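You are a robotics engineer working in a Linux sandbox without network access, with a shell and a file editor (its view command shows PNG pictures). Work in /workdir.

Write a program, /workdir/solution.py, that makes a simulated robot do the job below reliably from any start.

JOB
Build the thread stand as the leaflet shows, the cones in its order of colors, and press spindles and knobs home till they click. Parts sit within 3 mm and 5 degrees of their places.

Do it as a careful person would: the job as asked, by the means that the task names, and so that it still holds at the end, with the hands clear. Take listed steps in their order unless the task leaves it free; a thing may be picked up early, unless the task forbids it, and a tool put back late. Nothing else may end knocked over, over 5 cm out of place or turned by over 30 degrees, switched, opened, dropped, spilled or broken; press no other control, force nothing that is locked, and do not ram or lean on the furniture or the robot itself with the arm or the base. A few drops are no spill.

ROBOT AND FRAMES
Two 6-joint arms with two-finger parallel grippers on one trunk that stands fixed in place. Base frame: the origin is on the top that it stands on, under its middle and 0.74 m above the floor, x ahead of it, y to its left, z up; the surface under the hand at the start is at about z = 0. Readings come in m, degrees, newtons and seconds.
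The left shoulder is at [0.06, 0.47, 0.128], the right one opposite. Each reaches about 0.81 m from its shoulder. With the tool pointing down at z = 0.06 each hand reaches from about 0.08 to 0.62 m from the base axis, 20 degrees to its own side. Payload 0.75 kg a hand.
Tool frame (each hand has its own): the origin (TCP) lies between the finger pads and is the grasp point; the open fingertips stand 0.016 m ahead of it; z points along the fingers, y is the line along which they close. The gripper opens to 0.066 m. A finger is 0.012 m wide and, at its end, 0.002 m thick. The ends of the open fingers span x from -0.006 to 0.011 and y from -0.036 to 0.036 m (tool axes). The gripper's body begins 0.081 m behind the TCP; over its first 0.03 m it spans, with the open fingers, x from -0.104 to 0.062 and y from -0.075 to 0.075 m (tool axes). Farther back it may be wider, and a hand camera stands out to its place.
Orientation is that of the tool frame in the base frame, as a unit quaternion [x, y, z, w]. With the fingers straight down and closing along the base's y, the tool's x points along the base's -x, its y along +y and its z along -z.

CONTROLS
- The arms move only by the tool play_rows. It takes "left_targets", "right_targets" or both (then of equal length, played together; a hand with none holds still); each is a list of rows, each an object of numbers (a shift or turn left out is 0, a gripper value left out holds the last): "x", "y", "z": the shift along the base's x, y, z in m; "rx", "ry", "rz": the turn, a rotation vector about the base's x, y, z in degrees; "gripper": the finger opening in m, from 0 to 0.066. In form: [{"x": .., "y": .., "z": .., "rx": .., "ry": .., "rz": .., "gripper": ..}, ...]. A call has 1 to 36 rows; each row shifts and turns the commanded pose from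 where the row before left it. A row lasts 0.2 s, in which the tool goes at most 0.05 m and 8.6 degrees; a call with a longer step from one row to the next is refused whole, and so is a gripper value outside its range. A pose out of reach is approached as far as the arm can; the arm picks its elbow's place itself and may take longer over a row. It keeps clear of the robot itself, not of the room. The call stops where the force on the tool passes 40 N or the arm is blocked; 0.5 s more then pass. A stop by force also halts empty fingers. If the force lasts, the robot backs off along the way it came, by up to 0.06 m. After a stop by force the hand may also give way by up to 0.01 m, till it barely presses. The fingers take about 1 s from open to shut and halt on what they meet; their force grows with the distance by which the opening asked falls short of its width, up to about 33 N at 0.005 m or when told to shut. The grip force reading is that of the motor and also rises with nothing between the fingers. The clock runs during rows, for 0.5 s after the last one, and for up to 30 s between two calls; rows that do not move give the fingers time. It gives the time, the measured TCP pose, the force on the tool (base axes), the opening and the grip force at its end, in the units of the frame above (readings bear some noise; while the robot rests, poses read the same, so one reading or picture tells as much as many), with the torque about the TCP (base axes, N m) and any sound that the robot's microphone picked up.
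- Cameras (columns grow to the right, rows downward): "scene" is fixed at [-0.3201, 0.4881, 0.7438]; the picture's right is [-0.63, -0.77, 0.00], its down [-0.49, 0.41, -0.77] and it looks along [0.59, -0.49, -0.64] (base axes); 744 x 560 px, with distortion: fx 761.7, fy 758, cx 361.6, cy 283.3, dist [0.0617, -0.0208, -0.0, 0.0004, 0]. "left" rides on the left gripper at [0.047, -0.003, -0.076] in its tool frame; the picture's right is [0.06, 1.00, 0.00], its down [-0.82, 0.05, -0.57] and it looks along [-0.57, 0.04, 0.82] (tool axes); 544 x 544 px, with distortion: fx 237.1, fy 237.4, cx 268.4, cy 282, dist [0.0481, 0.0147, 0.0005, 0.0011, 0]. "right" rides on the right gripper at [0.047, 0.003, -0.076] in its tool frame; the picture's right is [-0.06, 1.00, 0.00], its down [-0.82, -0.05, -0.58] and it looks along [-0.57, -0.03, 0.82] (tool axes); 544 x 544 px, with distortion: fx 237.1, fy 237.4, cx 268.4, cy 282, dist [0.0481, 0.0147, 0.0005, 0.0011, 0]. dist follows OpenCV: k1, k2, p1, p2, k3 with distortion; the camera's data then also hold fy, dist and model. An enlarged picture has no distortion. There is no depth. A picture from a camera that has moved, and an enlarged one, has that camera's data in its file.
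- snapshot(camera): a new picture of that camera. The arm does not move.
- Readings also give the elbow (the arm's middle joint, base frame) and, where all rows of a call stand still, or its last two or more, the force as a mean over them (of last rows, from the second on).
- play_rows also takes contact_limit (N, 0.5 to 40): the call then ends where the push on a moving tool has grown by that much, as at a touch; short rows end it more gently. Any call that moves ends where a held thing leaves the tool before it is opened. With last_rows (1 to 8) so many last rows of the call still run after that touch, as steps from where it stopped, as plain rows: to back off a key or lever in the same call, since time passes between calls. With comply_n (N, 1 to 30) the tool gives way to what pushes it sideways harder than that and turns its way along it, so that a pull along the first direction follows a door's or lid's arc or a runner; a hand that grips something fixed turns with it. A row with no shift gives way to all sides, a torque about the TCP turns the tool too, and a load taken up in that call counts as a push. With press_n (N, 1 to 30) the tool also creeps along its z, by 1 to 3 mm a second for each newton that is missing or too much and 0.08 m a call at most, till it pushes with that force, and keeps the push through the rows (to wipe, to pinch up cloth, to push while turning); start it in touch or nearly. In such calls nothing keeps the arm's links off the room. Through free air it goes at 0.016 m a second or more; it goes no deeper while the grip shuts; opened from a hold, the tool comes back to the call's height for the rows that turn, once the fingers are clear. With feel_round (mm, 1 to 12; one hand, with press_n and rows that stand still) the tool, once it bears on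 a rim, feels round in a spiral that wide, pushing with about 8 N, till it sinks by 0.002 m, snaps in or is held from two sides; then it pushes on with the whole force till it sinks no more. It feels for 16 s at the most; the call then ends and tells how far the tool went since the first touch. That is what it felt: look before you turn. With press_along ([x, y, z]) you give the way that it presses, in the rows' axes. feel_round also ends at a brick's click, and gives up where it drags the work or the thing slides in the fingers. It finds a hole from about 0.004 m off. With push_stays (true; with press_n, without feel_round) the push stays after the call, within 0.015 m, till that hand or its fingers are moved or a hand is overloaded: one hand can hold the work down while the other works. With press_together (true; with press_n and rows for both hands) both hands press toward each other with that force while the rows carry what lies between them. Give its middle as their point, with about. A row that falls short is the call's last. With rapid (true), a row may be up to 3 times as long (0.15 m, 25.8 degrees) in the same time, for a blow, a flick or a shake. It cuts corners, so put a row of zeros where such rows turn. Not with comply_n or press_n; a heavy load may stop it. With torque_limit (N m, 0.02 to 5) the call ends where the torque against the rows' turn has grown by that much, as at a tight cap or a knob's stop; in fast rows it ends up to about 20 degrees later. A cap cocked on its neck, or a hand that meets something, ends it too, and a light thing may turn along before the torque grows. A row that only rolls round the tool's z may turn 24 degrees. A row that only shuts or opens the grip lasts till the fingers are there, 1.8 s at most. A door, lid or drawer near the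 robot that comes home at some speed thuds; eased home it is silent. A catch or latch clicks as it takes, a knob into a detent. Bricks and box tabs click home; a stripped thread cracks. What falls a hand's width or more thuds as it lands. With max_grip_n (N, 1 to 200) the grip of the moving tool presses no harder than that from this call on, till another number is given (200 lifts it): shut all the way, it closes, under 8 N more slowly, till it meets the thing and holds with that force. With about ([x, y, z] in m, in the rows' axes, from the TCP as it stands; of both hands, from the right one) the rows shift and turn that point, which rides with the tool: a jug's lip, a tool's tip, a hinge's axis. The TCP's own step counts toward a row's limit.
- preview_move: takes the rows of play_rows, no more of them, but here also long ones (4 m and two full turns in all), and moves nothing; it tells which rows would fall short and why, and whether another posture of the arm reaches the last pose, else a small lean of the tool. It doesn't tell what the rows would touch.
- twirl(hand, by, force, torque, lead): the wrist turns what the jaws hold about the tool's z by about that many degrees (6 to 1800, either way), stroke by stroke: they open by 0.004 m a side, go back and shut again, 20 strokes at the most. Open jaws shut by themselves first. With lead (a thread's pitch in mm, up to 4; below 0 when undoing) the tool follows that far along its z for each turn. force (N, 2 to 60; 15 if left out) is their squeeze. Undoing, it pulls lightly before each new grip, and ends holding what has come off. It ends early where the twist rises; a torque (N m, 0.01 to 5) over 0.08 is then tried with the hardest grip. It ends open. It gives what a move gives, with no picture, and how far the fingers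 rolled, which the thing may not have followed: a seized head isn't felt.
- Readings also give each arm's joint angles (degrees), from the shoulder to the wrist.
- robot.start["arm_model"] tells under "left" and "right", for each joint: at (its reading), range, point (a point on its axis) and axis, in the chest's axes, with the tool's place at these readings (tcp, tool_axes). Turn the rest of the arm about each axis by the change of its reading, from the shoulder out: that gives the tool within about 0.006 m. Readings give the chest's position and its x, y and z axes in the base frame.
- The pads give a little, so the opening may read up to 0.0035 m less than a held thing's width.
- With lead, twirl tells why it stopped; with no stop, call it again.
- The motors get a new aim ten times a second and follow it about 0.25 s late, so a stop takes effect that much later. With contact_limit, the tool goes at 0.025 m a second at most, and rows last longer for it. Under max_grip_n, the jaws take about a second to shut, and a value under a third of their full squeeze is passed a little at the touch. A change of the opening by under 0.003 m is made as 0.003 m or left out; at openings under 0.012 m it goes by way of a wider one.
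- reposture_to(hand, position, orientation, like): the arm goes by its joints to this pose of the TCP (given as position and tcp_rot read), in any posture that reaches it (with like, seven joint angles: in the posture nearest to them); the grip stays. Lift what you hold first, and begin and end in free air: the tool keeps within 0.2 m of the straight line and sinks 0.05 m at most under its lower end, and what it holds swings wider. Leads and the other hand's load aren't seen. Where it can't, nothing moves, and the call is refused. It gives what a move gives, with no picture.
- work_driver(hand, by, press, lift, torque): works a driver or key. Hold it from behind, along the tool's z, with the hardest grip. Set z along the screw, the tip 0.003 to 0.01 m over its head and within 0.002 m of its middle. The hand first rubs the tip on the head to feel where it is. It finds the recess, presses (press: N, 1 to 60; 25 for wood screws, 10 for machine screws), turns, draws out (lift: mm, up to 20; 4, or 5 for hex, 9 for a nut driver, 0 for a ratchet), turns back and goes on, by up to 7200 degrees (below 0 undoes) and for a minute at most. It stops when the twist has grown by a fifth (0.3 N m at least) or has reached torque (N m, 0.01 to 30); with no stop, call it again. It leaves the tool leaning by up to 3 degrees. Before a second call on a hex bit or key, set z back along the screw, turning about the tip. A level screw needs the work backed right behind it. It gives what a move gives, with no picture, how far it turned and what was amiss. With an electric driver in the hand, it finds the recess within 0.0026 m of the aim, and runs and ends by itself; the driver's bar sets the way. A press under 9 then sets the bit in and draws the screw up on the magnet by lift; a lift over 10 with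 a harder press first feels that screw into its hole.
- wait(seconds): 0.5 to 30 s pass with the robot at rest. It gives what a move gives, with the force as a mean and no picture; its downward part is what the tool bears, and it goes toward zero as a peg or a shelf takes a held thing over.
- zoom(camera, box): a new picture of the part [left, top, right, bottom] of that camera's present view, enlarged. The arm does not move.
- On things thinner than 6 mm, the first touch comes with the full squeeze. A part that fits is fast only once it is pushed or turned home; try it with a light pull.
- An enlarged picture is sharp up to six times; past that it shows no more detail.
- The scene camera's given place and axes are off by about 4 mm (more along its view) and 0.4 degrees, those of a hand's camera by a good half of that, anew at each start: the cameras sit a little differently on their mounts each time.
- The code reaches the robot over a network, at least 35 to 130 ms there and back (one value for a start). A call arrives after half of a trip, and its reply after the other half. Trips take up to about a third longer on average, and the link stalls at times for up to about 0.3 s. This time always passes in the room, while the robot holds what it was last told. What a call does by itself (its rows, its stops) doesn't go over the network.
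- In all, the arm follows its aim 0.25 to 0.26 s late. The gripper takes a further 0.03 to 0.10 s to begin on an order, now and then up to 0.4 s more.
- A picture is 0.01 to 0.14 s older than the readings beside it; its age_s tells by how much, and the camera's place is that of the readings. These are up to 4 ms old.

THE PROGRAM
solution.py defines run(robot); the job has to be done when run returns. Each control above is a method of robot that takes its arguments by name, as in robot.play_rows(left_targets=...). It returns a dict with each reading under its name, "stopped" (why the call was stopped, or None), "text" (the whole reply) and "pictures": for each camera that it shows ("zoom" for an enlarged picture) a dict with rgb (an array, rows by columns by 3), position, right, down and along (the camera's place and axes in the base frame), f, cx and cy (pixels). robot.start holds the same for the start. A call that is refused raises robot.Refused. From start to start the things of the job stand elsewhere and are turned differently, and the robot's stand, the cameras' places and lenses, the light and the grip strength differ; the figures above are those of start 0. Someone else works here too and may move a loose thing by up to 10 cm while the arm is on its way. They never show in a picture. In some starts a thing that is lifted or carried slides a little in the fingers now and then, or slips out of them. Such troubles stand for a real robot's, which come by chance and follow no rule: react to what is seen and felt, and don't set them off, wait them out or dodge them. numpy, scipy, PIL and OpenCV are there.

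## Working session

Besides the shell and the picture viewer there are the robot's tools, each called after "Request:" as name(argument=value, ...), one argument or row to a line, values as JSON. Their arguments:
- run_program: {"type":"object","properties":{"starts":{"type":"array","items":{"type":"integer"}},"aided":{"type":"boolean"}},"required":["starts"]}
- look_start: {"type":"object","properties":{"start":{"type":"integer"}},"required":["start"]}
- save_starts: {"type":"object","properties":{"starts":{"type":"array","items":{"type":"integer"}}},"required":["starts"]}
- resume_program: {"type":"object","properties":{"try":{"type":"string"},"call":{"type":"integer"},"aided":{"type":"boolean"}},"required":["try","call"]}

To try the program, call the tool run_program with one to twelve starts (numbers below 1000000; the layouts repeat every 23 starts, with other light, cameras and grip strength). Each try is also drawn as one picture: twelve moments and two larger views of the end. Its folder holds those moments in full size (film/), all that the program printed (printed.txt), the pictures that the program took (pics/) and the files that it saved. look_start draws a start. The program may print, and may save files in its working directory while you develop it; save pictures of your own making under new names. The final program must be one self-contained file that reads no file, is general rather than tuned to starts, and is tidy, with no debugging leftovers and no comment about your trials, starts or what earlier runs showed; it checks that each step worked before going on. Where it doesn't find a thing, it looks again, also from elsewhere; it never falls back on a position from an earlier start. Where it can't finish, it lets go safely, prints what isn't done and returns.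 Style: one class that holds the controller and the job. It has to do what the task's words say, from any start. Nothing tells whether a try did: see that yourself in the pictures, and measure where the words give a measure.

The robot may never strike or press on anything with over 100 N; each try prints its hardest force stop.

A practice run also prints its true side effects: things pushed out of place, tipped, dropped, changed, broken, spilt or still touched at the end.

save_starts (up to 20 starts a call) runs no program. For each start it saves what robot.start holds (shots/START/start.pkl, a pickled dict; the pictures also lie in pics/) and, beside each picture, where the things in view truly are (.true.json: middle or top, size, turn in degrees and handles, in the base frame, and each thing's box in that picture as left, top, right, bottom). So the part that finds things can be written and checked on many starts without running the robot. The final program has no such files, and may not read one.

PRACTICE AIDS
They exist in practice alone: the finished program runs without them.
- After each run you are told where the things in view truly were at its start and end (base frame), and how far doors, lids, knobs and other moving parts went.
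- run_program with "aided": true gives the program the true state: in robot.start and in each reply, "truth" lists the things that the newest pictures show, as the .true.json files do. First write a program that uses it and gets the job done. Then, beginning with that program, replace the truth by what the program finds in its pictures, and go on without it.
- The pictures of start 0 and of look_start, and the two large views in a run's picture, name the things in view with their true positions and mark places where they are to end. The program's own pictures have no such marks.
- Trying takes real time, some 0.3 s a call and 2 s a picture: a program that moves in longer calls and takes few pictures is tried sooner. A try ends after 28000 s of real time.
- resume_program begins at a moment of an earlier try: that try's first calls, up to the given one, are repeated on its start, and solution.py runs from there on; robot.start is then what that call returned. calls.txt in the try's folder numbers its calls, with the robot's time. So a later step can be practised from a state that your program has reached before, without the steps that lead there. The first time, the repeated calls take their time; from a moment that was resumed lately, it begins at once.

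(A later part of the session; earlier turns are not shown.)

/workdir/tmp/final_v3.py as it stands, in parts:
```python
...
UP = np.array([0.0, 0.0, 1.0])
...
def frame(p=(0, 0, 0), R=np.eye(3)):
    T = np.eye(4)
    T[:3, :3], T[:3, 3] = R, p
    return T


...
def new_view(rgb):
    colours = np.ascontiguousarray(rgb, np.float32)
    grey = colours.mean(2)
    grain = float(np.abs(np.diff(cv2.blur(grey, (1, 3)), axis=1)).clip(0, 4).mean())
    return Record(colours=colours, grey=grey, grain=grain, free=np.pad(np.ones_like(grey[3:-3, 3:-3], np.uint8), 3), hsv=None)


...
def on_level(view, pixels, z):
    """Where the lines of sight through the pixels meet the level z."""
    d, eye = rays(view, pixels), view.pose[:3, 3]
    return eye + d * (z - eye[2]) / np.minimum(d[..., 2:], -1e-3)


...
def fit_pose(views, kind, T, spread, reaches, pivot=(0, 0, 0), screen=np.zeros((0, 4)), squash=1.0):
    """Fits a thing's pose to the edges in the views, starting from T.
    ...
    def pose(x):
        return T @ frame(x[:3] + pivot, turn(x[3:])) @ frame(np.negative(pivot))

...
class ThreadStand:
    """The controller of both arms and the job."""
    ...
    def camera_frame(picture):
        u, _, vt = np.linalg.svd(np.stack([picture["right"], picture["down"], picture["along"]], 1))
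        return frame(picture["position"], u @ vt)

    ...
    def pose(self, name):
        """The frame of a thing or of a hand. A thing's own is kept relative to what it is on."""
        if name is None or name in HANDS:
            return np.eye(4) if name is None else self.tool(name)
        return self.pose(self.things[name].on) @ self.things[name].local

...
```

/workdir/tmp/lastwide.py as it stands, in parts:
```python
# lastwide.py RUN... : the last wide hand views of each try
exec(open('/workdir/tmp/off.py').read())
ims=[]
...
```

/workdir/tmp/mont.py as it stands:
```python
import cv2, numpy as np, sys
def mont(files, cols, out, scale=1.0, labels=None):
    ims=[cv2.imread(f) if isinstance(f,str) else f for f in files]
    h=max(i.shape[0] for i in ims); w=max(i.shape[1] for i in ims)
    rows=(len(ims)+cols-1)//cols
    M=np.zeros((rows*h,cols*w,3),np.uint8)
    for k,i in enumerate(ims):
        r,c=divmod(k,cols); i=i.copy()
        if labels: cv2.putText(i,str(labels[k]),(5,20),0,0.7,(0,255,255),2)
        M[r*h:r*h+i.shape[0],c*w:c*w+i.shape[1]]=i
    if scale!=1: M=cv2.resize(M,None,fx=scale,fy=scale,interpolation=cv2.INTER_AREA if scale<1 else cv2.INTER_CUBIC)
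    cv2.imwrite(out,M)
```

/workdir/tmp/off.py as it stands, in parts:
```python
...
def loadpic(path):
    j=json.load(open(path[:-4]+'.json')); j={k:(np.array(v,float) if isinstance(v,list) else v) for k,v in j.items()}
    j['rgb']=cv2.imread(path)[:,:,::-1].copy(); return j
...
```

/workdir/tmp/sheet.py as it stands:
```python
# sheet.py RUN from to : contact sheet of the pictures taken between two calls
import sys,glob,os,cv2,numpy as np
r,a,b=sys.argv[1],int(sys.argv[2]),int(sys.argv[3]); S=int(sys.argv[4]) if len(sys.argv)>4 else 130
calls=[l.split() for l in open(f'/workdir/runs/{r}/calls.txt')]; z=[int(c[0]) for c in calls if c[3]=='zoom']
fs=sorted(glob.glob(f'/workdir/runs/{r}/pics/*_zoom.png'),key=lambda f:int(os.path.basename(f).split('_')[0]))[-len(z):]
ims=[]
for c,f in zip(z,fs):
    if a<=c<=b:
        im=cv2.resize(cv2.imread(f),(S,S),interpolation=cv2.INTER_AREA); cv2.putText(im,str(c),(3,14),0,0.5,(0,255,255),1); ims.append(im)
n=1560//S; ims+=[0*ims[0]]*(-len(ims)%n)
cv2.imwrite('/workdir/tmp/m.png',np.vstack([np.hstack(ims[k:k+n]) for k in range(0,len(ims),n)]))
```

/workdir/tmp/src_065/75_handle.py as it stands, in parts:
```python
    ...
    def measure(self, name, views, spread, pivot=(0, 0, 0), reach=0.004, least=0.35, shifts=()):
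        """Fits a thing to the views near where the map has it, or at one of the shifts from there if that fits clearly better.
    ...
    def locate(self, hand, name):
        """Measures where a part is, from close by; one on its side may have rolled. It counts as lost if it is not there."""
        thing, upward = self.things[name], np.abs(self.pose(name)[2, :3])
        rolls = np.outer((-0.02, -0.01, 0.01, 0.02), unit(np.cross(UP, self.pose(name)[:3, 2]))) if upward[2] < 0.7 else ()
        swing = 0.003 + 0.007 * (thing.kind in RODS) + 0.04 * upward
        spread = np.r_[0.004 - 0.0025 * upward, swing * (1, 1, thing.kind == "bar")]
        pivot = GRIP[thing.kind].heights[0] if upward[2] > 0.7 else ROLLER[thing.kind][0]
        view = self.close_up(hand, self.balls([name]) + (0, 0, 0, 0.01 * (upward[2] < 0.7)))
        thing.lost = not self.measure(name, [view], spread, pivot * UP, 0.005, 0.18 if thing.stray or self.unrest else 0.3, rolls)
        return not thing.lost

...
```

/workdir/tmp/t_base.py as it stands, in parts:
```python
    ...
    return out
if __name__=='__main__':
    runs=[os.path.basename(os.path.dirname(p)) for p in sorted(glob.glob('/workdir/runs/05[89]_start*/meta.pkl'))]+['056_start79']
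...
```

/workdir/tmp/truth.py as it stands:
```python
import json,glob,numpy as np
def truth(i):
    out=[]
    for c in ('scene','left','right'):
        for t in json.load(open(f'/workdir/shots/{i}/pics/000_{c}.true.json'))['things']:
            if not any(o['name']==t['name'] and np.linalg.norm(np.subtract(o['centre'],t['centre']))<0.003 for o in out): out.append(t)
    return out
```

View /workdir/tmp/m.png

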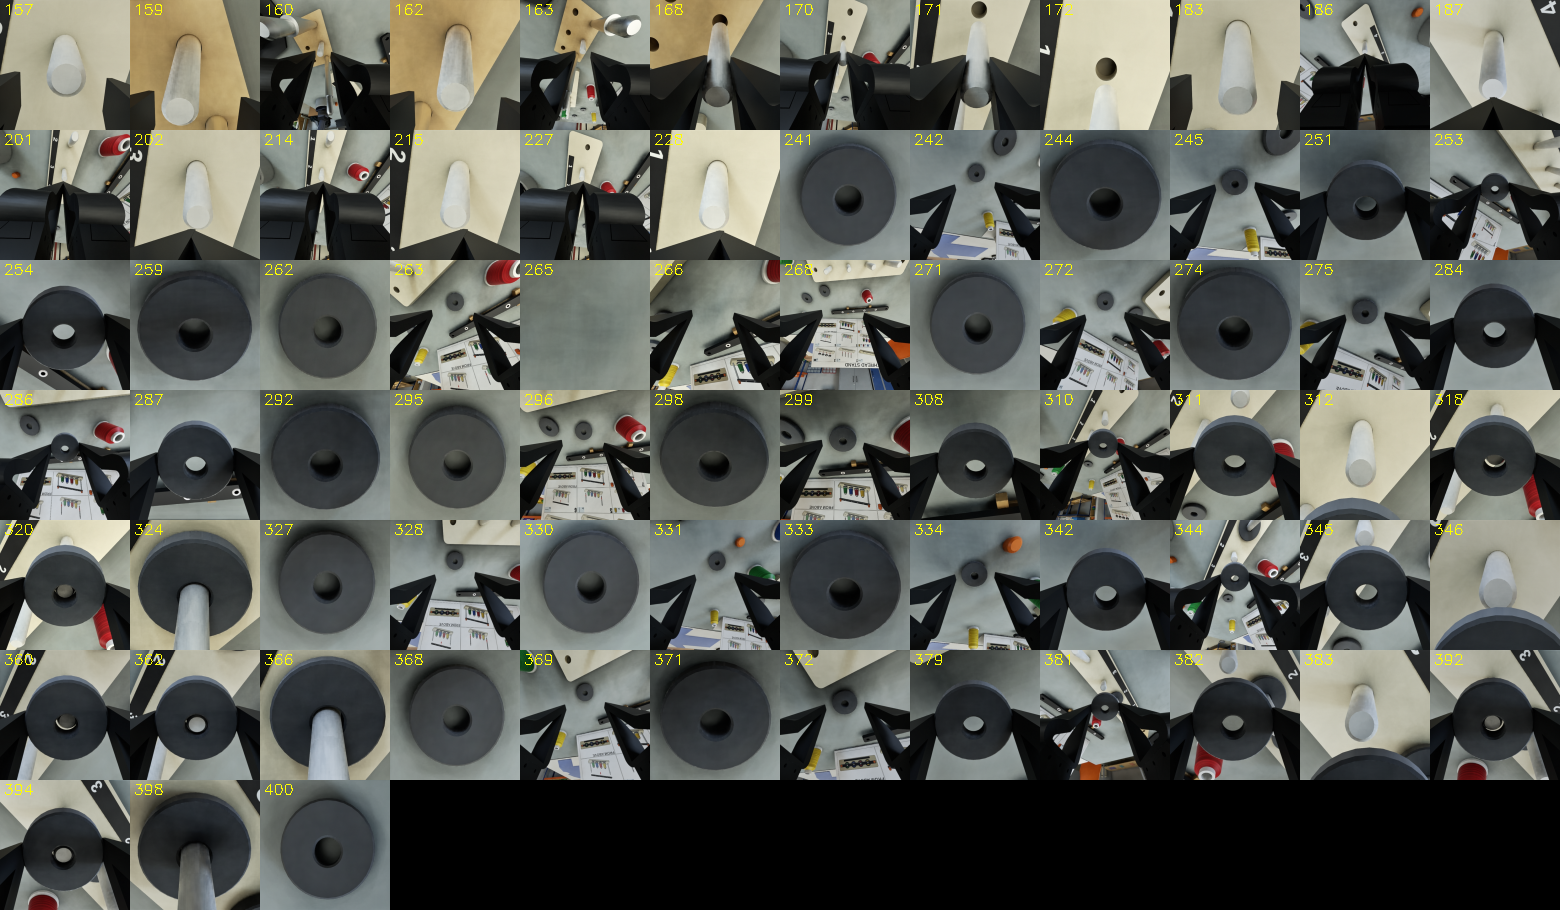

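```bash
cd /workdir && cat > solution.py <<'EOF'
def run(robot):
    print(robot.start.get("stopped"), robot.start.get("t"))
EOF
cat > tmp/t147.py <<'EOF'
exec(open('/workdir/tmp/off.py').read())
def clean_view(r,call):
    calls=[l.split() for l in open(f'/workdir/runs/{r}/calls.txt')]; z=[int(c[0]) for c in calls if c[3]=='zoom']
    fs=sorted(glob.glob(f'/workdir/runs/{r}/pics/*_zoom.png'),key=lambda f:int(os.path.basename(f).split('_')[0]))[-len(z):]
    p=loadpic(fs[z.index(call)]); v=new_view(p['rgb']); v.rgb=p['rgb']; v.f,v.centre,v.pose=p['f'],np.array([p['cx'],p['cy']]),ThreadStand.camera_frame(p); return v
if __name__=='__main__':
  for call in (241,262,271,295,327,330,368,400):
    v=clean_view('065_start147',call)
    p=on_level(v,np.array([272.,272.]),0.005); T=frame(p-0.005*UP)
    f=fit_pose([v],'pad',T,(0.004,0.004,0.01,0.04,0.04,0),(0.005,0.0025,0.001,0.0005),0.005*UP)
    print(call,round(v.grain,2),round(f.share,2),f.count,f.shown,f.pose[:3,3]*1e3, v.pose[:3,3]*1e3)
EOF
python3 tmp/t147.py
```

```text
241 0.58 0.41 52 128 [ 296.91 -358.97   -4.94] [ 250.5 -377.8  182.2]
262 0.67 0.31 39 126 [313.29 -13.4    2.12] [261.9   8.6 182.3]
271 0.57 0.39 50 128 [ 340.39 -186.16   -5.18] [ 304.4 -219.3  187. ]
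295 0.68 0.7 88 126 [311.67 -17.56   5.56] [228.8  -2.3 176. ]
327 0.59 0.34 43 126 [302.05 -86.89  -3.28] [256.  -95.9 186.3]
330 0.6 0.37 47 128 [ 214.74 -322.85   -6.16] [ 170.8 -344.3  184.2]
368 0.6 0.34 43 127 [302.57 -86.95  -3.36] [252.6 -79.  185.8]
400 0.56 0.88 95 108 [  70.51 -309.98   -1.99] [  65.8 -326.9  192.9]
```

Request:
resume_program(
  try="065_start147",
  call=238,
)

```text
start 147: the program ran to its end; ended at 436 s after 0 calls; force stops 0; side effects: none; picture: runs/066_start147/film.png
truly, at the start (base frame, m): thread stand base middle [0.2, 0.039, 0.011], turned -83.0 degrees; felt pad middle [0.293, -0.358, 0.005], turned 125.0 degrees; embroidery cone middle [0.445, -0.245, 0.035], turned 67.0 degrees; felt pad middle [0.21, -0.324, 0.005], turned 123.0 degrees; embroidery cone middle [0.302, 0.104, 0.035], turned -87.0 degrees; felt pad middle [0.337, -0.189, 0.005], turned -112.0 degrees; embroidery cone middle [0.095, -0.213, 0.035], turned -19.0 degrees; felt pad middle [0.068, -0.316, 0.005], turned 53.0 degrees; embroidery cone middle [0.196, -0.202, 0.035], turned -120.0 degrees; thread guide bar middle [0.387, 0.087, 0.017], turned -81.0 degrees; guide post middle [0.222, 0.367, 0.091], turned -104.0 degrees; guide post middle [0.201, 0.28, 0.091], turned -104.0 degrees; spindle middle [0.18, 0.377, 0.053], turned -104.0 degrees; spindle middle [0.169, 0.334, 0.053], turned -104.0 degrees; spindle middle [0.158, 0.29, 0.053], turned -104.0 degrees; spindle middle [0.212, 0.323, 0.053], turned -104.0 degrees
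truly, at the end (base frame, m): thread stand base middle [0.2, 0.039, 0.011], turned -83.0 degrees; felt pad middle [0.293, -0.358, 0.005], turned 125.0 degrees; embroidery cone middle [0.445, -0.245, 0.035], turned 67.0 degrees; felt pad middle [0.21, -0.324, 0.005], turned 123.0 degrees; embroidery cone middle [0.302, 0.104, 0.035], turned -87.0 degrees; felt pad middle [0.337, -0.189, 0.005], turned -112.0 degrees; embroidery cone middle [0.095, -0.213, 0.035], turned -19.0 degrees; felt pad middle [0.068, -0.316, 0.005], turned 53.0 degrees; embroidery cone middle [0.196, -0.202, 0.035], turned -120.0 degrees; thread guide bar middle [0.387, 0.087, 0.017], turned -81.0 degrees; guide post middle [0.219, 0.366, 0.091], turned -104.0 degrees; guide post middle [0.198, 0.278, 0.091], turned -104.0 degrees; spindle middle [0.21, 0.009, 0.054], turned -162.0 degrees; spindle middle [0.202, 0.071, 0.054], turned 12.0 degrees; spindle middle [0.217, -0.052, 0.054], turned -169.0 degrees; spindle middle [0.195, 0.132, 0.054], turned -97.0 degrees
None 436.4
```

Request:
resume_program(
  try="065_start147",
  call=730,
)

```text
start 147: the program ran to its end; ended at 1231 s after 0 calls; force stops 1, the hardest at 42 N; side effects: none; picture: runs/067_start147/film.png
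truly, at the start (base frame, m): thread stand base middle [0.2, 0.039, 0.011], turned -83.0 degrees; felt pad middle [0.293, -0.358, 0.005], turned 125.0 degrees; embroidery cone middle [0.445, -0.245, 0.035], turned 67.0 degrees; felt pad middle [0.21, -0.324, 0.005], turned 123.0 degrees; embroidery cone middle [0.302, 0.104, 0.035], turned -87.0 degrees; felt pad middle [0.337, -0.189, 0.005], turned -112.0 degrees; embroidery cone middle [0.095, -0.213, 0.035], turned -19.0 degrees; felt pad middle [0.068, -0.316, 0.005], turned 53.0 degrees; embroidery cone middle [0.196, -0.202, 0.035], turned -120.0 degrees; thread guide bar middle [0.387, 0.087, 0.017], turned -81.0 degrees; guide post middle [0.222, 0.367, 0.091], turned -104.0 degrees; guide post middle [0.201, 0.28, 0.091], turned -104.0 degrees; spindle middle [0.18, 0.377, 0.053], turned -104.0 degrees; spindle middle [0.169, 0.334, 0.053], turned -104.0 degrees; spindle middle [0.158, 0.29, 0.053], turned -104.0 degrees; spindle middle [0.212, 0.323, 0.053], turned -104.0 degrees
truly, at the end (base frame, m): thread stand base middle [0.2, 0.039, 0.011], turned -83.0 degrees; felt pad middle [0.21, 0.009, 0.026], turned -134.0 degrees; embroidery cone middle [0.195, 0.131, 0.066], turned 165.0 degrees; felt pad middle [0.202, 0.071, 0.026], turned 55.0 degrees; embroidery cone middle [0.203, 0.072, 0.066], turned -98.0 degrees; felt pad middle [0.195, 0.132, 0.026], turned 165.0 degrees; embroidery cone middle [0.21, 0.01, 0.066], turned -29.0 degrees; felt pad middle [0.218, -0.052, 0.026], turned 40.0 degrees; embroidery cone middle [0.217, -0.053, 0.066], turned -119.0 degrees; thread guide bar middle [0.206, 0.04, 0.161], turned -83.0 degrees; guide post middle [0.188, 0.187, 0.092], turned -138.0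 degrees; guide post middle [0.224, -0.107, 0.092], turned -115.0 degrees; spindle middle [0.21, 0.009, 0.054], turned -162.0 degrees; spindle middle [0.202, 0.071, 0.054], turned 12.0 degrees; spindle middle [0.217, -0.052, 0.054], turned -169.0 degrees; spindle middle [0.195, 0.132, 0.054], turned -97.0 degrees
None 1230.6
```

```bash
cd /workdir && python3 tmp/sheet.py 065_start147 400 731; python3 - <<'EOF'
c=[l.split() for l in open('/workdir/runs/065_start147/calls.txt')]
t=[float(x[1]) for x in c]
seq=''
for k in range(460,655):
    seq+= f' |{c[k][0]}z' if c[k][3]=='zoom' else f' {t[k]-t[k-1]:.1f}'
print(seq)
EOF
grep -h "STOPPED" runs/0[5-6]*/log.txt | grep -v "left the tool" | cut -c1-120 | tail -20; grep -l "STOPPED.*force" runs/0[5-6]*/log.txt
```

```text
 |461z 3.5 2.4 2.0 |465z 5.3 |467z |468z 1.3 1.2 1.2 2.1 1.7 2.7 |475z 5.2 |477z |478z |479z 1.9 1.2 1.3 1.2 1.2 1.3 |486z 1.2 |488z 3.5 1.9 2.0 |492z 6.4 4.9 |495z |496z 1.2 2.0 1.3 1.2 1.3 2.6 |503z 5.0 |505z |506z |507z 2.1 1.2 1.3 1.2 1.2 1.2 1.3 |515z 3.5 1.0 2.0 |519z 5.6 4.4 |522z |523z 1.8 |525z |526z 1.3 2.0 1.3 2.6 |531z 7.9 |533z |534z |535z 1.8 1.4 1.2 1.2 1.3 1.3 1.2 |543z 1.5 |545z 1.3 |547z 3.5 1.0 2.0 |551z 7.5 5.2 |554z |555z 1.3 1.2 2.2 1.2 2.7 |561z 6.8 |563z 2.5 |565z |566z |567z 1.6 1.2 1.3 1.2 1.3 1.2 1.2 1.3 1.2 1.2 1.3 1.2 1.2 1.2 1.3 1.2 1.2 1.2 1.3 1.8 1.0 2.3 |590z 4.8 |592z |593z 1.3 2.4 1.0 2.6 |598z 5.4 |600z 2.4 |602z |603z |604z 1.6 1.2 1.2 1.3 1.2 1.2 1.3 1.2 1.2 1.3 1.2 1.2 1.6 1.1 2.2 |620z 4.3 |622z |623z 2.3 |625z |626z 1.3 1.4 1.3 1.2 2.6 |632z 5.0 |634z |635z 3.4 |637z |638z |639z 2.1 1.2 1.2 1.3 1.2 1.2 |646z 1.8 1.0 1.7 |650z 16.4 4.3 |653z |654z 2.3
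[245 452s] STOPPED stopped in row 3 (left hand): the force on the tool passed its limit a
[436 716s] STOPPED stopped in row 6 (left hand): the force on the tool passed its limit a
[497 832s] STOPPED stopped in row 3 (right hand): the force on the tool passed its limit 
[757 1183s] STOPPED stopped in row 2 (left hand): the force on the tool passed its limit a
runs/053_start71/log.txt
runs/056_start84/log.txt
runs/058_start101/log.txt
runs/058_start102/log.txt
```

View /workdir/tmp/m.png

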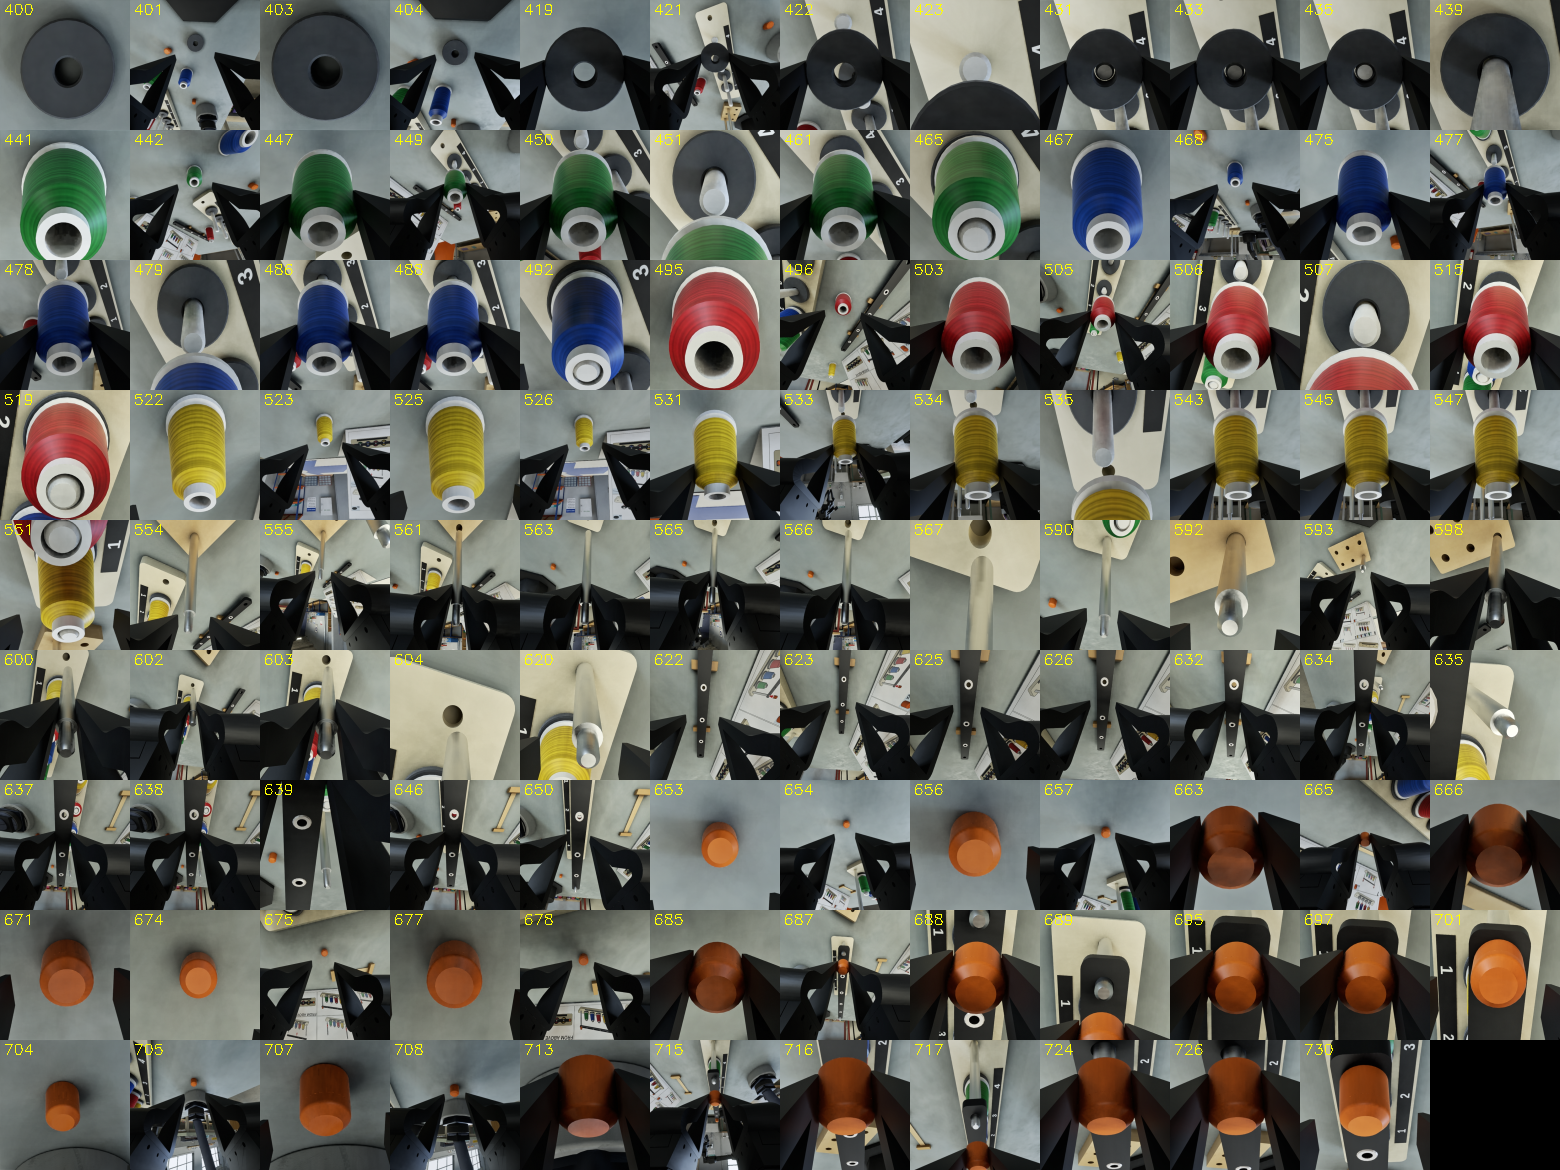

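```bash
cd /workdir && cat > solution.py <<'EOF'
def run(robot):
    print(robot.start.get("text"))
EOF
sed -n 404,419p runs/065_start147/calls.txt | tr '\n' ';'
```

```text
404 745.5 s zoom;405 746.8 s play_rows;406 748.4 s play_rows;407 749.7 s play_rows;408 750.9 s play_rows;409 752.1 s play_rows;410 753.4 s play_rows;411 754.2 s play_rows;412 755.4 s play_rows;413 756.6 s play_rows;414 757.7 s play_rows;415 758.7 s play_rows;416 759.2 s play_rows;417 760.4 s play_rows;418 762.9 s play_rows;419 763.0 s zoom;
```

Request:
resume_program(
  try="065_start147",
  call=416,
)

```text
start 147: the program ran to its end; ended at 759 s after 0 calls; force stops 1, the hardest at 42 N; side effects: ts pad3 is still touched; picture: runs/068_start147/film.png
truly, at the start (base frame, m): thread stand base middle [0.2, 0.039, 0.011], turned -83.0 degrees; felt pad middle [0.293, -0.358, 0.005], turned 125.0 degrees; embroidery cone middle [0.445, -0.245, 0.035], turned 67.0 degrees; felt pad middle [0.21, -0.324, 0.005], turned 123.0 degrees; embroidery cone middle [0.302, 0.104, 0.035], turned -87.0 degrees; felt pad middle [0.337, -0.189, 0.005], turned -112.0 degrees; embroidery cone middle [0.095, -0.213, 0.035], turned -19.0 degrees; felt pad middle [0.068, -0.316, 0.005], turned 53.0 degrees; embroidery cone middle [0.196, -0.202, 0.035], turned -120.0 degrees; thread guide bar middle [0.387, 0.087, 0.017], turned -81.0 degrees; guide post middle [0.222, 0.367, 0.091], turned -104.0 degrees; guide post middle [0.201, 0.28, 0.091], turned -104.0 degrees; spindle middle [0.18, 0.377, 0.053], turned -104.0 degrees; spindle middle [0.169, 0.334, 0.053], turned -104.0 degrees; spindle middle [0.158, 0.29, 0.053], turned -104.0 degrees; spindle middle [0.212,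 0.323, 0.053], turned -104.0 degrees
truly, at the end (base frame, m): thread stand base middle [0.2, 0.039, 0.011], turned -83.0 degrees; felt pad middle [0.21, 0.009, 0.026], turned -134.0 degrees; embroidery cone middle [0.445, -0.245, 0.035], turned 67.0 degrees; felt pad middle [0.202, 0.071, 0.026], turned 55.0 degrees; embroidery cone middle [0.302, 0.104, 0.035], turned -87.0 degrees; felt pad middle [0.195, 0.132, 0.026], turned 165.0 degrees; embroidery cone middle [0.095, -0.213, 0.035], turned -19.0 degrees; felt pad middle [0.068, -0.316, 0.005], turned 53.0 degrees; embroidery cone middle [0.196, -0.202, 0.035], turned -120.0 degrees; thread guide bar middle [0.387, 0.087, 0.017], turned -81.0 degrees; guide post middle [0.219, 0.366, 0.091], turned -104.0 degrees; guide post middle [0.198, 0.278, 0.091], turned -104.0 degrees; spindle middle [0.21, 0.009, 0.054], turned -162.0 degrees; spindle middle [0.202, 0.071, 0.054], turned 12.0 degrees; spindle middle [0.217, -0.052, 0.054], turned -169.0 degrees; spindle middle [0.195, 0.132, 0.054], turned -97.0 degrees
t: 759.2
left_position: [0.2676, 0.5386, 0.2759]
left_tcp_rot: [-0.084, 0.996, 0.038, 0.023]
left_ft_force: [0.5, 0.3, -0.1]
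left_mean force: [0.15, -0.44, 0.11]
left_moment: [-0.03, -0.02, 0.0]
left_grip_width: 0.0596
left_finger_force: 0.1
left_joint angles: [-14.8, -28.0, 0.0, 107.7, -3.9, 97.1, -5.8]
left_elbow: [-0.025, 0.447, 0.4209]
right_position: [0.0667, -0.3062, 0.0168]
right_tcp_rot: [0.738, -0.67, 0.063, 0.045]
right_ft_force: [-0.1, -0.5, -0.8]
right_mean force: [0.12, -0.47, -0.65]
right_moment: [0.11, -0.06, 0.05]
right_grip_width: 0.044
right_finger_force: 1.2
right_joint angles: [89.9, -13.3, 0.0, 150.3, -2.4, 51.7, -4.0]
right_elbow: [0.0599, -0.4809, 0.434]
right joints allow a turn about the tool's z of: [180.0, -170.0]
chest position: [-0.0001, -0.0001, 0.128]
chest axes: [[1.0, 0.0, 0.0], [0.0, 1.0, 0.0], [0.0, 0.0, 1.0]]
stops so far: 1, the hardest at 42 N
stopped in row 1 (right hand): the held thing left the tool; the commanded pose is now the measured one
```

```bash
cd /workdir && cat > solution.py <<'EOF'
def run(robot):
    print([l for l in robot.start.get("text").splitlines() if "stop" in l or "ft_force" in l])
EOF
sed -n 255,258p runs/065_start147/calls.txt | tr '\n' ';'; sed -n 288,291p runs/065_start147/calls.txt | tr '\n' ';'; sed -n 313,326p runs/065_start147/calls.txt | tr '\n' ';'
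```

```text
255 476.8 s play_rows;256 478.5 s play_rows;257 479.9 s play_rows;258 481.5 s play_rows;288 561.0 s play_rows;289 562.6 s play_rows;290 564.1 s play_rows;291 565.7 s play_rows;313 615.0 s play_rows;314 616.3 s play_rows;315 617.5 s play_rows;316 618.8 s play_rows;317 620.1 s play_rows;318 620.2 s zoom;319 621.5 s play_rows;320 621.6 s zoom;321 625.7 s play_rows;322 626.7 s play_rows;323 628.4 s play_rows;324 628.5 s zoom;325 634.9 s play_rows;326 639.8 s play_rows;
```

Request:
resume_program(
  try="065_start147",
  call=321,
)

```text
start 147: the program ran to its end; ended at 626 s after 0 calls; force stops 0; side effects: ts pad2 is still touched; picture: runs/069_start147/film.png
truly, at the start (base frame, m): thread stand base middle [0.2, 0.039, 0.011], turned -83.0 degrees; felt pad middle [0.293, -0.358, 0.005], turned 125.0 degrees; embroidery cone middle [0.445, -0.245, 0.035], turned 67.0 degrees; felt pad middle [0.21, -0.324, 0.005], turned 123.0 degrees; embroidery cone middle [0.302, 0.104, 0.035], turned -87.0 degrees; felt pad middle [0.337, -0.189, 0.005], turned -112.0 degrees; embroidery cone middle [0.095, -0.213, 0.035], turned -19.0 degrees; felt pad middle [0.068, -0.316, 0.005], turned 53.0 degrees; embroidery cone middle [0.196, -0.202, 0.035], turned -120.0 degrees; thread guide bar middle [0.387, 0.087, 0.017], turned -81.0 degrees; guide post middle [0.222, 0.367, 0.091], turned -104.0 degrees; guide post middle [0.201, 0.28, 0.091], turned -104.0 degrees; spindle middle [0.18, 0.377, 0.053], turned -104.0 degrees; spindle middle [0.169, 0.334, 0.053], turned -104.0 degrees; spindle middle [0.158, 0.29, 0.053], turned -104.0 degrees; spindle middle [0.212, 0.323, 0.053], turned -104.0 degrees
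truly, at the end (base frame, m): thread stand base middle [0.2, 0.039, 0.011], turned -83.0 degrees; felt pad middle [0.299, -0.092, 0.005], turned 155.0 degrees; embroidery cone middle [0.445, -0.245, 0.035], turned 67.0 degrees; felt pad middle [0.21, -0.324, 0.005], turned 123.0 degrees; embroidery cone middle [0.302, 0.104, 0.035], turned -87.0 degrees; felt pad middle [0.195, 0.132, 0.026], turned 165.0 degrees; embroidery cone middle [0.095, -0.213, 0.035], turned -19.0 degrees; felt pad middle [0.068, -0.316, 0.005], turned 53.0 degrees; embroidery cone middle [0.196, -0.202, 0.035], turned -120.0 degrees; thread guide bar middle [0.387, 0.087, 0.017], turned -81.0 degrees; guide post middle [0.198, 0.278, 0.091], turned -104.0 degrees; spindle middle [0.21, 0.009, 0.054], turned -162.0 degrees; spindle middle [0.202, 0.071, 0.054], turned 12.0 degrees; spindle middle [0.217, -0.052, 0.054], turned -169.0 degrees; spindle middle [0.195, 0.132, 0.054], turned -97.0 degrees; post knob middle [0.15, -0.291, 0.01], turned 3.0 degrees
['left_ft_force: [1.2, -1.3, 5.8]', 'right_ft_force: [0.8, 0.2, 0.5]']
```

Request:
resume_program(
  try="065_start147",
  call=411,
)

```text
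start 147: the program ran to its end; ended at 754 s after 0 calls; force stops 1, the hardest at 42 N; side effects: none; picture: runs/070_start147/film.png
truly, at the start (base frame, m): thread stand base middle [0.2, 0.039, 0.011], turned -83.0 degrees; felt pad middle [0.293, -0.358, 0.005], turned 125.0 degrees; embroidery cone middle [0.445, -0.245, 0.035], turned 67.0 degrees; felt pad middle [0.21, -0.324, 0.005], turned 123.0 degrees; embroidery cone middle [0.302, 0.104, 0.035], turned -87.0 degrees; felt pad middle [0.337, -0.189, 0.005], turned -112.0 degrees; embroidery cone middle [0.095, -0.213, 0.035], turned -19.0 degrees; felt pad middle [0.068, -0.316, 0.005], turned 53.0 degrees; embroidery cone middle [0.196, -0.202, 0.035], turned -120.0 degrees; thread guide bar middle [0.387, 0.087, 0.017], turned -81.0 degrees; guide post middle [0.222, 0.367, 0.091], turned -104.0 degrees; guide post middle [0.201, 0.28, 0.091], turned -104.0 degrees; spindle middle [0.18, 0.377, 0.053], turned -104.0 degrees; spindle middle [0.169, 0.334, 0.053], turned -104.0 degrees; spindle middle [0.158, 0.29, 0.053], turned -104.0 degrees; spindle middle [0.212, 0.323, 0.053], turned -104.0 degrees
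truly, at the end (base frame, m): thread stand base middle [0.2, 0.039, 0.011], turned -83.0 degrees; felt pad middle [0.21, 0.009, 0.026], turned -134.0 degrees; embroidery cone middle [0.445, -0.245, 0.035], turned 67.0 degrees; felt pad middle [0.202, 0.071, 0.026], turned 55.0 degrees; embroidery cone middle [0.302, 0.104, 0.035], turned -87.0 degrees; felt pad middle [0.195, 0.132, 0.026], turned 165.0 degrees; embroidery cone middle [0.095, -0.213, 0.035], turned -19.0 degrees; felt pad middle [0.068, -0.316, 0.005], turned 53.0 degrees; embroidery cone middle [0.196, -0.202, 0.035], turned -120.0 degrees; thread guide bar middle [0.387, 0.087, 0.017], turned -81.0 degrees; guide post middle [0.219, 0.366, 0.091], turned -104.0 degrees; guide post middle [0.198, 0.278, 0.091], turned -104.0 degrees; spindle middle [0.21, 0.009, 0.054], turned -162.0 degrees; spindle middle [0.202, 0.071, 0.054], turned 12.0 degrees; spindle middle [0.217, -0.052, 0.054], turned -169.0 degrees; spindle middle [0.195, 0.132, 0.054], turned -97.0 degrees
['left_ft_force: [0.5, 0.3, -0.1]', 'right_ft_force: [-2.0, -1.2, 0.4]', 'stops so far: 1, the hardest at 42 N', 'stopped in row 1 (right hand): the force on the tool passed its limit at 42 N (the readings are from after the stop); the commanded pose is now the measured one']
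```

```bash
cd /workdir && cp tmp/final_v3.py solution.py && cat > tmp/shares.py <<'EOF'
import re,glob,sys,numpy as np,collections
D=collections.defaultdict(list)
for f in sum((glob.glob(f'/workdir/runs/{p}_start*/log.txt') for p in sys.argv[1:]),[]):
    phase='?'
    for l in open(f):
        m=re.match(r'\[(\d+) \d+s\] +(\w+) (.*)',l)
        if not m: continue
        w=m.group(2); rest=m.group(3)
        if w in('pick','mate','press','set'): phase=w
        if w=='lowered': phase='seated'
        if w=='down': phase='down'
        if w=='TROUBLE': phase='trouble'
        k=re.match(r'(?:\w+ )?(pad|cone|spindle|post|knob|bar|base)(?: \d)? ([\d.]+) (\d+)',rest)
        if w in('measure','hold') and k: D[k.group(1),w,phase].append((float(k.group(2)),int(k.group(3)),f.split('/')[-2][-3:]+':'+m.group(1)))
for k in sorted(D):
    v=[x for x in D[k] if x[0]>0.08]
    if len(v)<15: continue
    a=np.array([x[0] for x in v]); c=np.array([x[1] for x in v])
    print(f'{" ".join(k):24s} n={len(a):4d} share min/1/5/50%',np.round(np.percentile(a,[0,1,5,50]),2),'count',np.percentile(c,[0,1,5,50]).astype(int),[x[2] for x in sorted(v)[:3]])
EOF
python3 tmp/shares.py 052 057 058 059 063 | cut -c1-170
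```

```text
bar hold mate            n= 158 share min/1/5/50% [0.76 0.78 0.8  0.88] count [135 139 144 158] ['120:602', 't61:631', '102:663']
bar hold pick            n=  59 share min/1/5/50% [0.79 0.82 0.87 0.9 ] count [143 147 155 163] ['117:630', '108:622', 't97:559']
bar measure pick         n= 124 share min/1/5/50% [0.78 0.81 0.88 0.94] count [152 160 174 185] ['115:557', '117:622', 't61:607']
bar measure seated       n=  57 share min/1/5/50% [0.81 0.82 0.84 0.9 ] count [154 155 159 171] ['111:621', 't96:612', '101:710']
base measure mate        n=1067 share min/1/5/50% [0.31 0.59 0.65 0.83] count [ 20  35  49 160] ['136:598', '136:602', '116:615']
base measure press       n= 350 share min/1/5/50% [0.62 0.7  0.75 0.85] count [ 67  76  94 157] ['t97:202', '109:235', 't62:206']
cone hold mate           n= 591 share min/1/5/50% [0.61 0.7  0.78 0.87] count [ 76 118 132 151] ['t53:591', 't53:581', 't53:589']
cone hold pick           n= 242 share min/1/5/50% [0.64 0.68 0.8  0.9 ] count [ 82  86 138 155] ['101:510', 't53:493', '101:532']
cone measure pick        n= 340 share min/1/5/50% [0.09 0.74 0.86 0.93] count [ 20 137 178 195] ['116:495', '101:499', '101:502']
cone measure seated      n= 232 share min/1/5/50% [0.71 0.76 0.84 0.9 ] count [144 158 172 187] ['t88:482', 't53:511', 't53:595']
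knob hold mate           n= 295 share min/1/5/50% [0.61 0.64 0.67 0.77] count [35 38 40 47] ['t85:733', 't63:666', '120:675']
knob hold pick           n= 139 share min/1/5/50% [0.66 0.68 0.72 0.8 ] count [39 39 42 49] ['120:672', 't97:592', '100:744']
knob hold set            n=  25 share min/1/5/50% [0.63 0.66 0.74 0.79] count [38 39 44 49] ['100:696', '134:657', 't86:677']
knob measure down        n=  25 share min/1/5/50% [0.68 0.7  0.75 0.8 ] count [77 78 85 91] ['t91:769', '106:616', '114:704']
knob measure pick        n= 282 share min/1/5/50% [0.21 0.64 0.71 0.85] count [24 72 80 96] ['141:640', '114:710', 't87:595']
knob measure press       n= 114 share min/1/5/50% [0.7  0.7  0.74 0.82] count [58 63 65 75] ['t91:834', '114:763', 't94:729']
knob measure seated      n= 114 share min/1/5/50% [0.54 0.58 0.65 0.79] count [61 65 73 87] ['109:689', 't97:609', 't87:655']
pad hold mate            n= 762 share min/1/5/50% [0.34 0.41 0.47 0.65] count [38 44 51 72] ['141:310', 't88:327', '141:280']
pad hold pick            n= 259 share min/1/5/50% [0.42 0.44 0.5  0.64] count [46 48 52 70] ['143:309', '141:361', 't62:273']
pad hold set             n=  21 share min/1/5/50% [0.54 0.54 0.56 0.64] count [60 60 62 72] ['101:249', '134:249', 't63:248']
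pad measure down         n=  21 share min/1/5/50% [0.55 0.55 0.56 0.71] count [68 68 71 87] ['t90:326', '111:261', 't62:250']
pad measure pick         n= 571 share min/1/5/50% [0.19 0.23 0.3  0.69] count [22 28 36 86] ['143:339', '143:350', '143:399']
pad measure seated       n= 236 share min/1/5/50% [0.11 0.53 0.58 0.75] count [11 52 58 76] ['t91:292', '120:392', 't61:403']
post hold mate           n= 210 share min/1/5/50% [0.48 0.58 0.64 0.77] count [ 50  52  75 100] ['137:585', '114:637', 't88:755']
post hold pick           n= 116 share min/1/5/50% [0.59 0.66 0.68 0.78] count [ 69  77  87 103] ['142:547', '115:530', 't94:602']
post hold seated         n=  73 share min/1/5/50% [0.43 0.44 0.46 0.65] count [47 49 56 84] ['t88:764', '115:519', '114:649']
post measure mate        n= 234 share min/1/5/50% [0.23 0.28 0.45 0.7 ] count [23 26 41 71] ['t91:694', '114:670', '137:614']
post measure pick        n= 116 share min/1/5/50% [0.57 0.64 0.66 0.88] count [ 84  89 101 137] ['139:491', '118:519', '115:492']
post measure seated      n= 116 share min/1/5/50% [0.59 0.59 0.66 0.86] count [ 79  89  94 135] ['114:627', 't94:593', '120:550']
spindle hold mate        n= 239 share min/1/5/50% [0.36 0.38 0.44 0.62] count [31 33 38 57] ['105:216', 't59:173', '142:169']
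spindle hold pick        n= 236 share min/1/5/50% [0.51 0.53 0.55 0.78] count [45 46 52 71] ['114:170', 't88:89', '115:83']
spindle hold seated      n= 141 share min/1/5/50% [0.46 0.47 0.52 0.6 ] count [44 46 48 55] ['105:202', '109:119', '110:135']
spindle measure mate     n= 473 share min/1/5/50% [0.18 0.22 0.61 0.75] count [13 15 63 93] ['113:260', 't99:291', '104:257']
spindle measure pick     n= 236 share min/1/5/50% [0.6  0.66 0.7  0.8 ] count [73 79 83 93] ['114:164', '105:207', '114:112']
spindle measure press    n= 236 share min/1/5/50% [0.54 0.6  0.64 0.77] count [54 60 67 81] ['142:226', '114:205', 't62:195']
spindle measure seated   n= 236 share min/1/5/50% [0.54 0.58 0.65 0.75] count [68 72 78 91] ['t97:177', 't88:194', 't63:178']
```

```bash
cd /workdir && python3 - <<'EOF'
p='src/75_handle.py'; s=open(p).read()
old='''        thing.lost = not self.measure(name, [view], spread, pivot * UP, 0.005, 0.18 if thing.stray or self.unrest else 0.3, rolls)
'''
new='''        least = 0.18 if thing.kind == "pad" or thing.stray or self.unrest else 0.3
        thing.lost = not self.measure(name, [view], spread, pivot * UP, 0.005, least, rolls)
'''
assert old in s; open(p,'w').write(s.replace(old,new))
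EOF
./build.sh exp/full.py
```

```text
2104 solution.py
```

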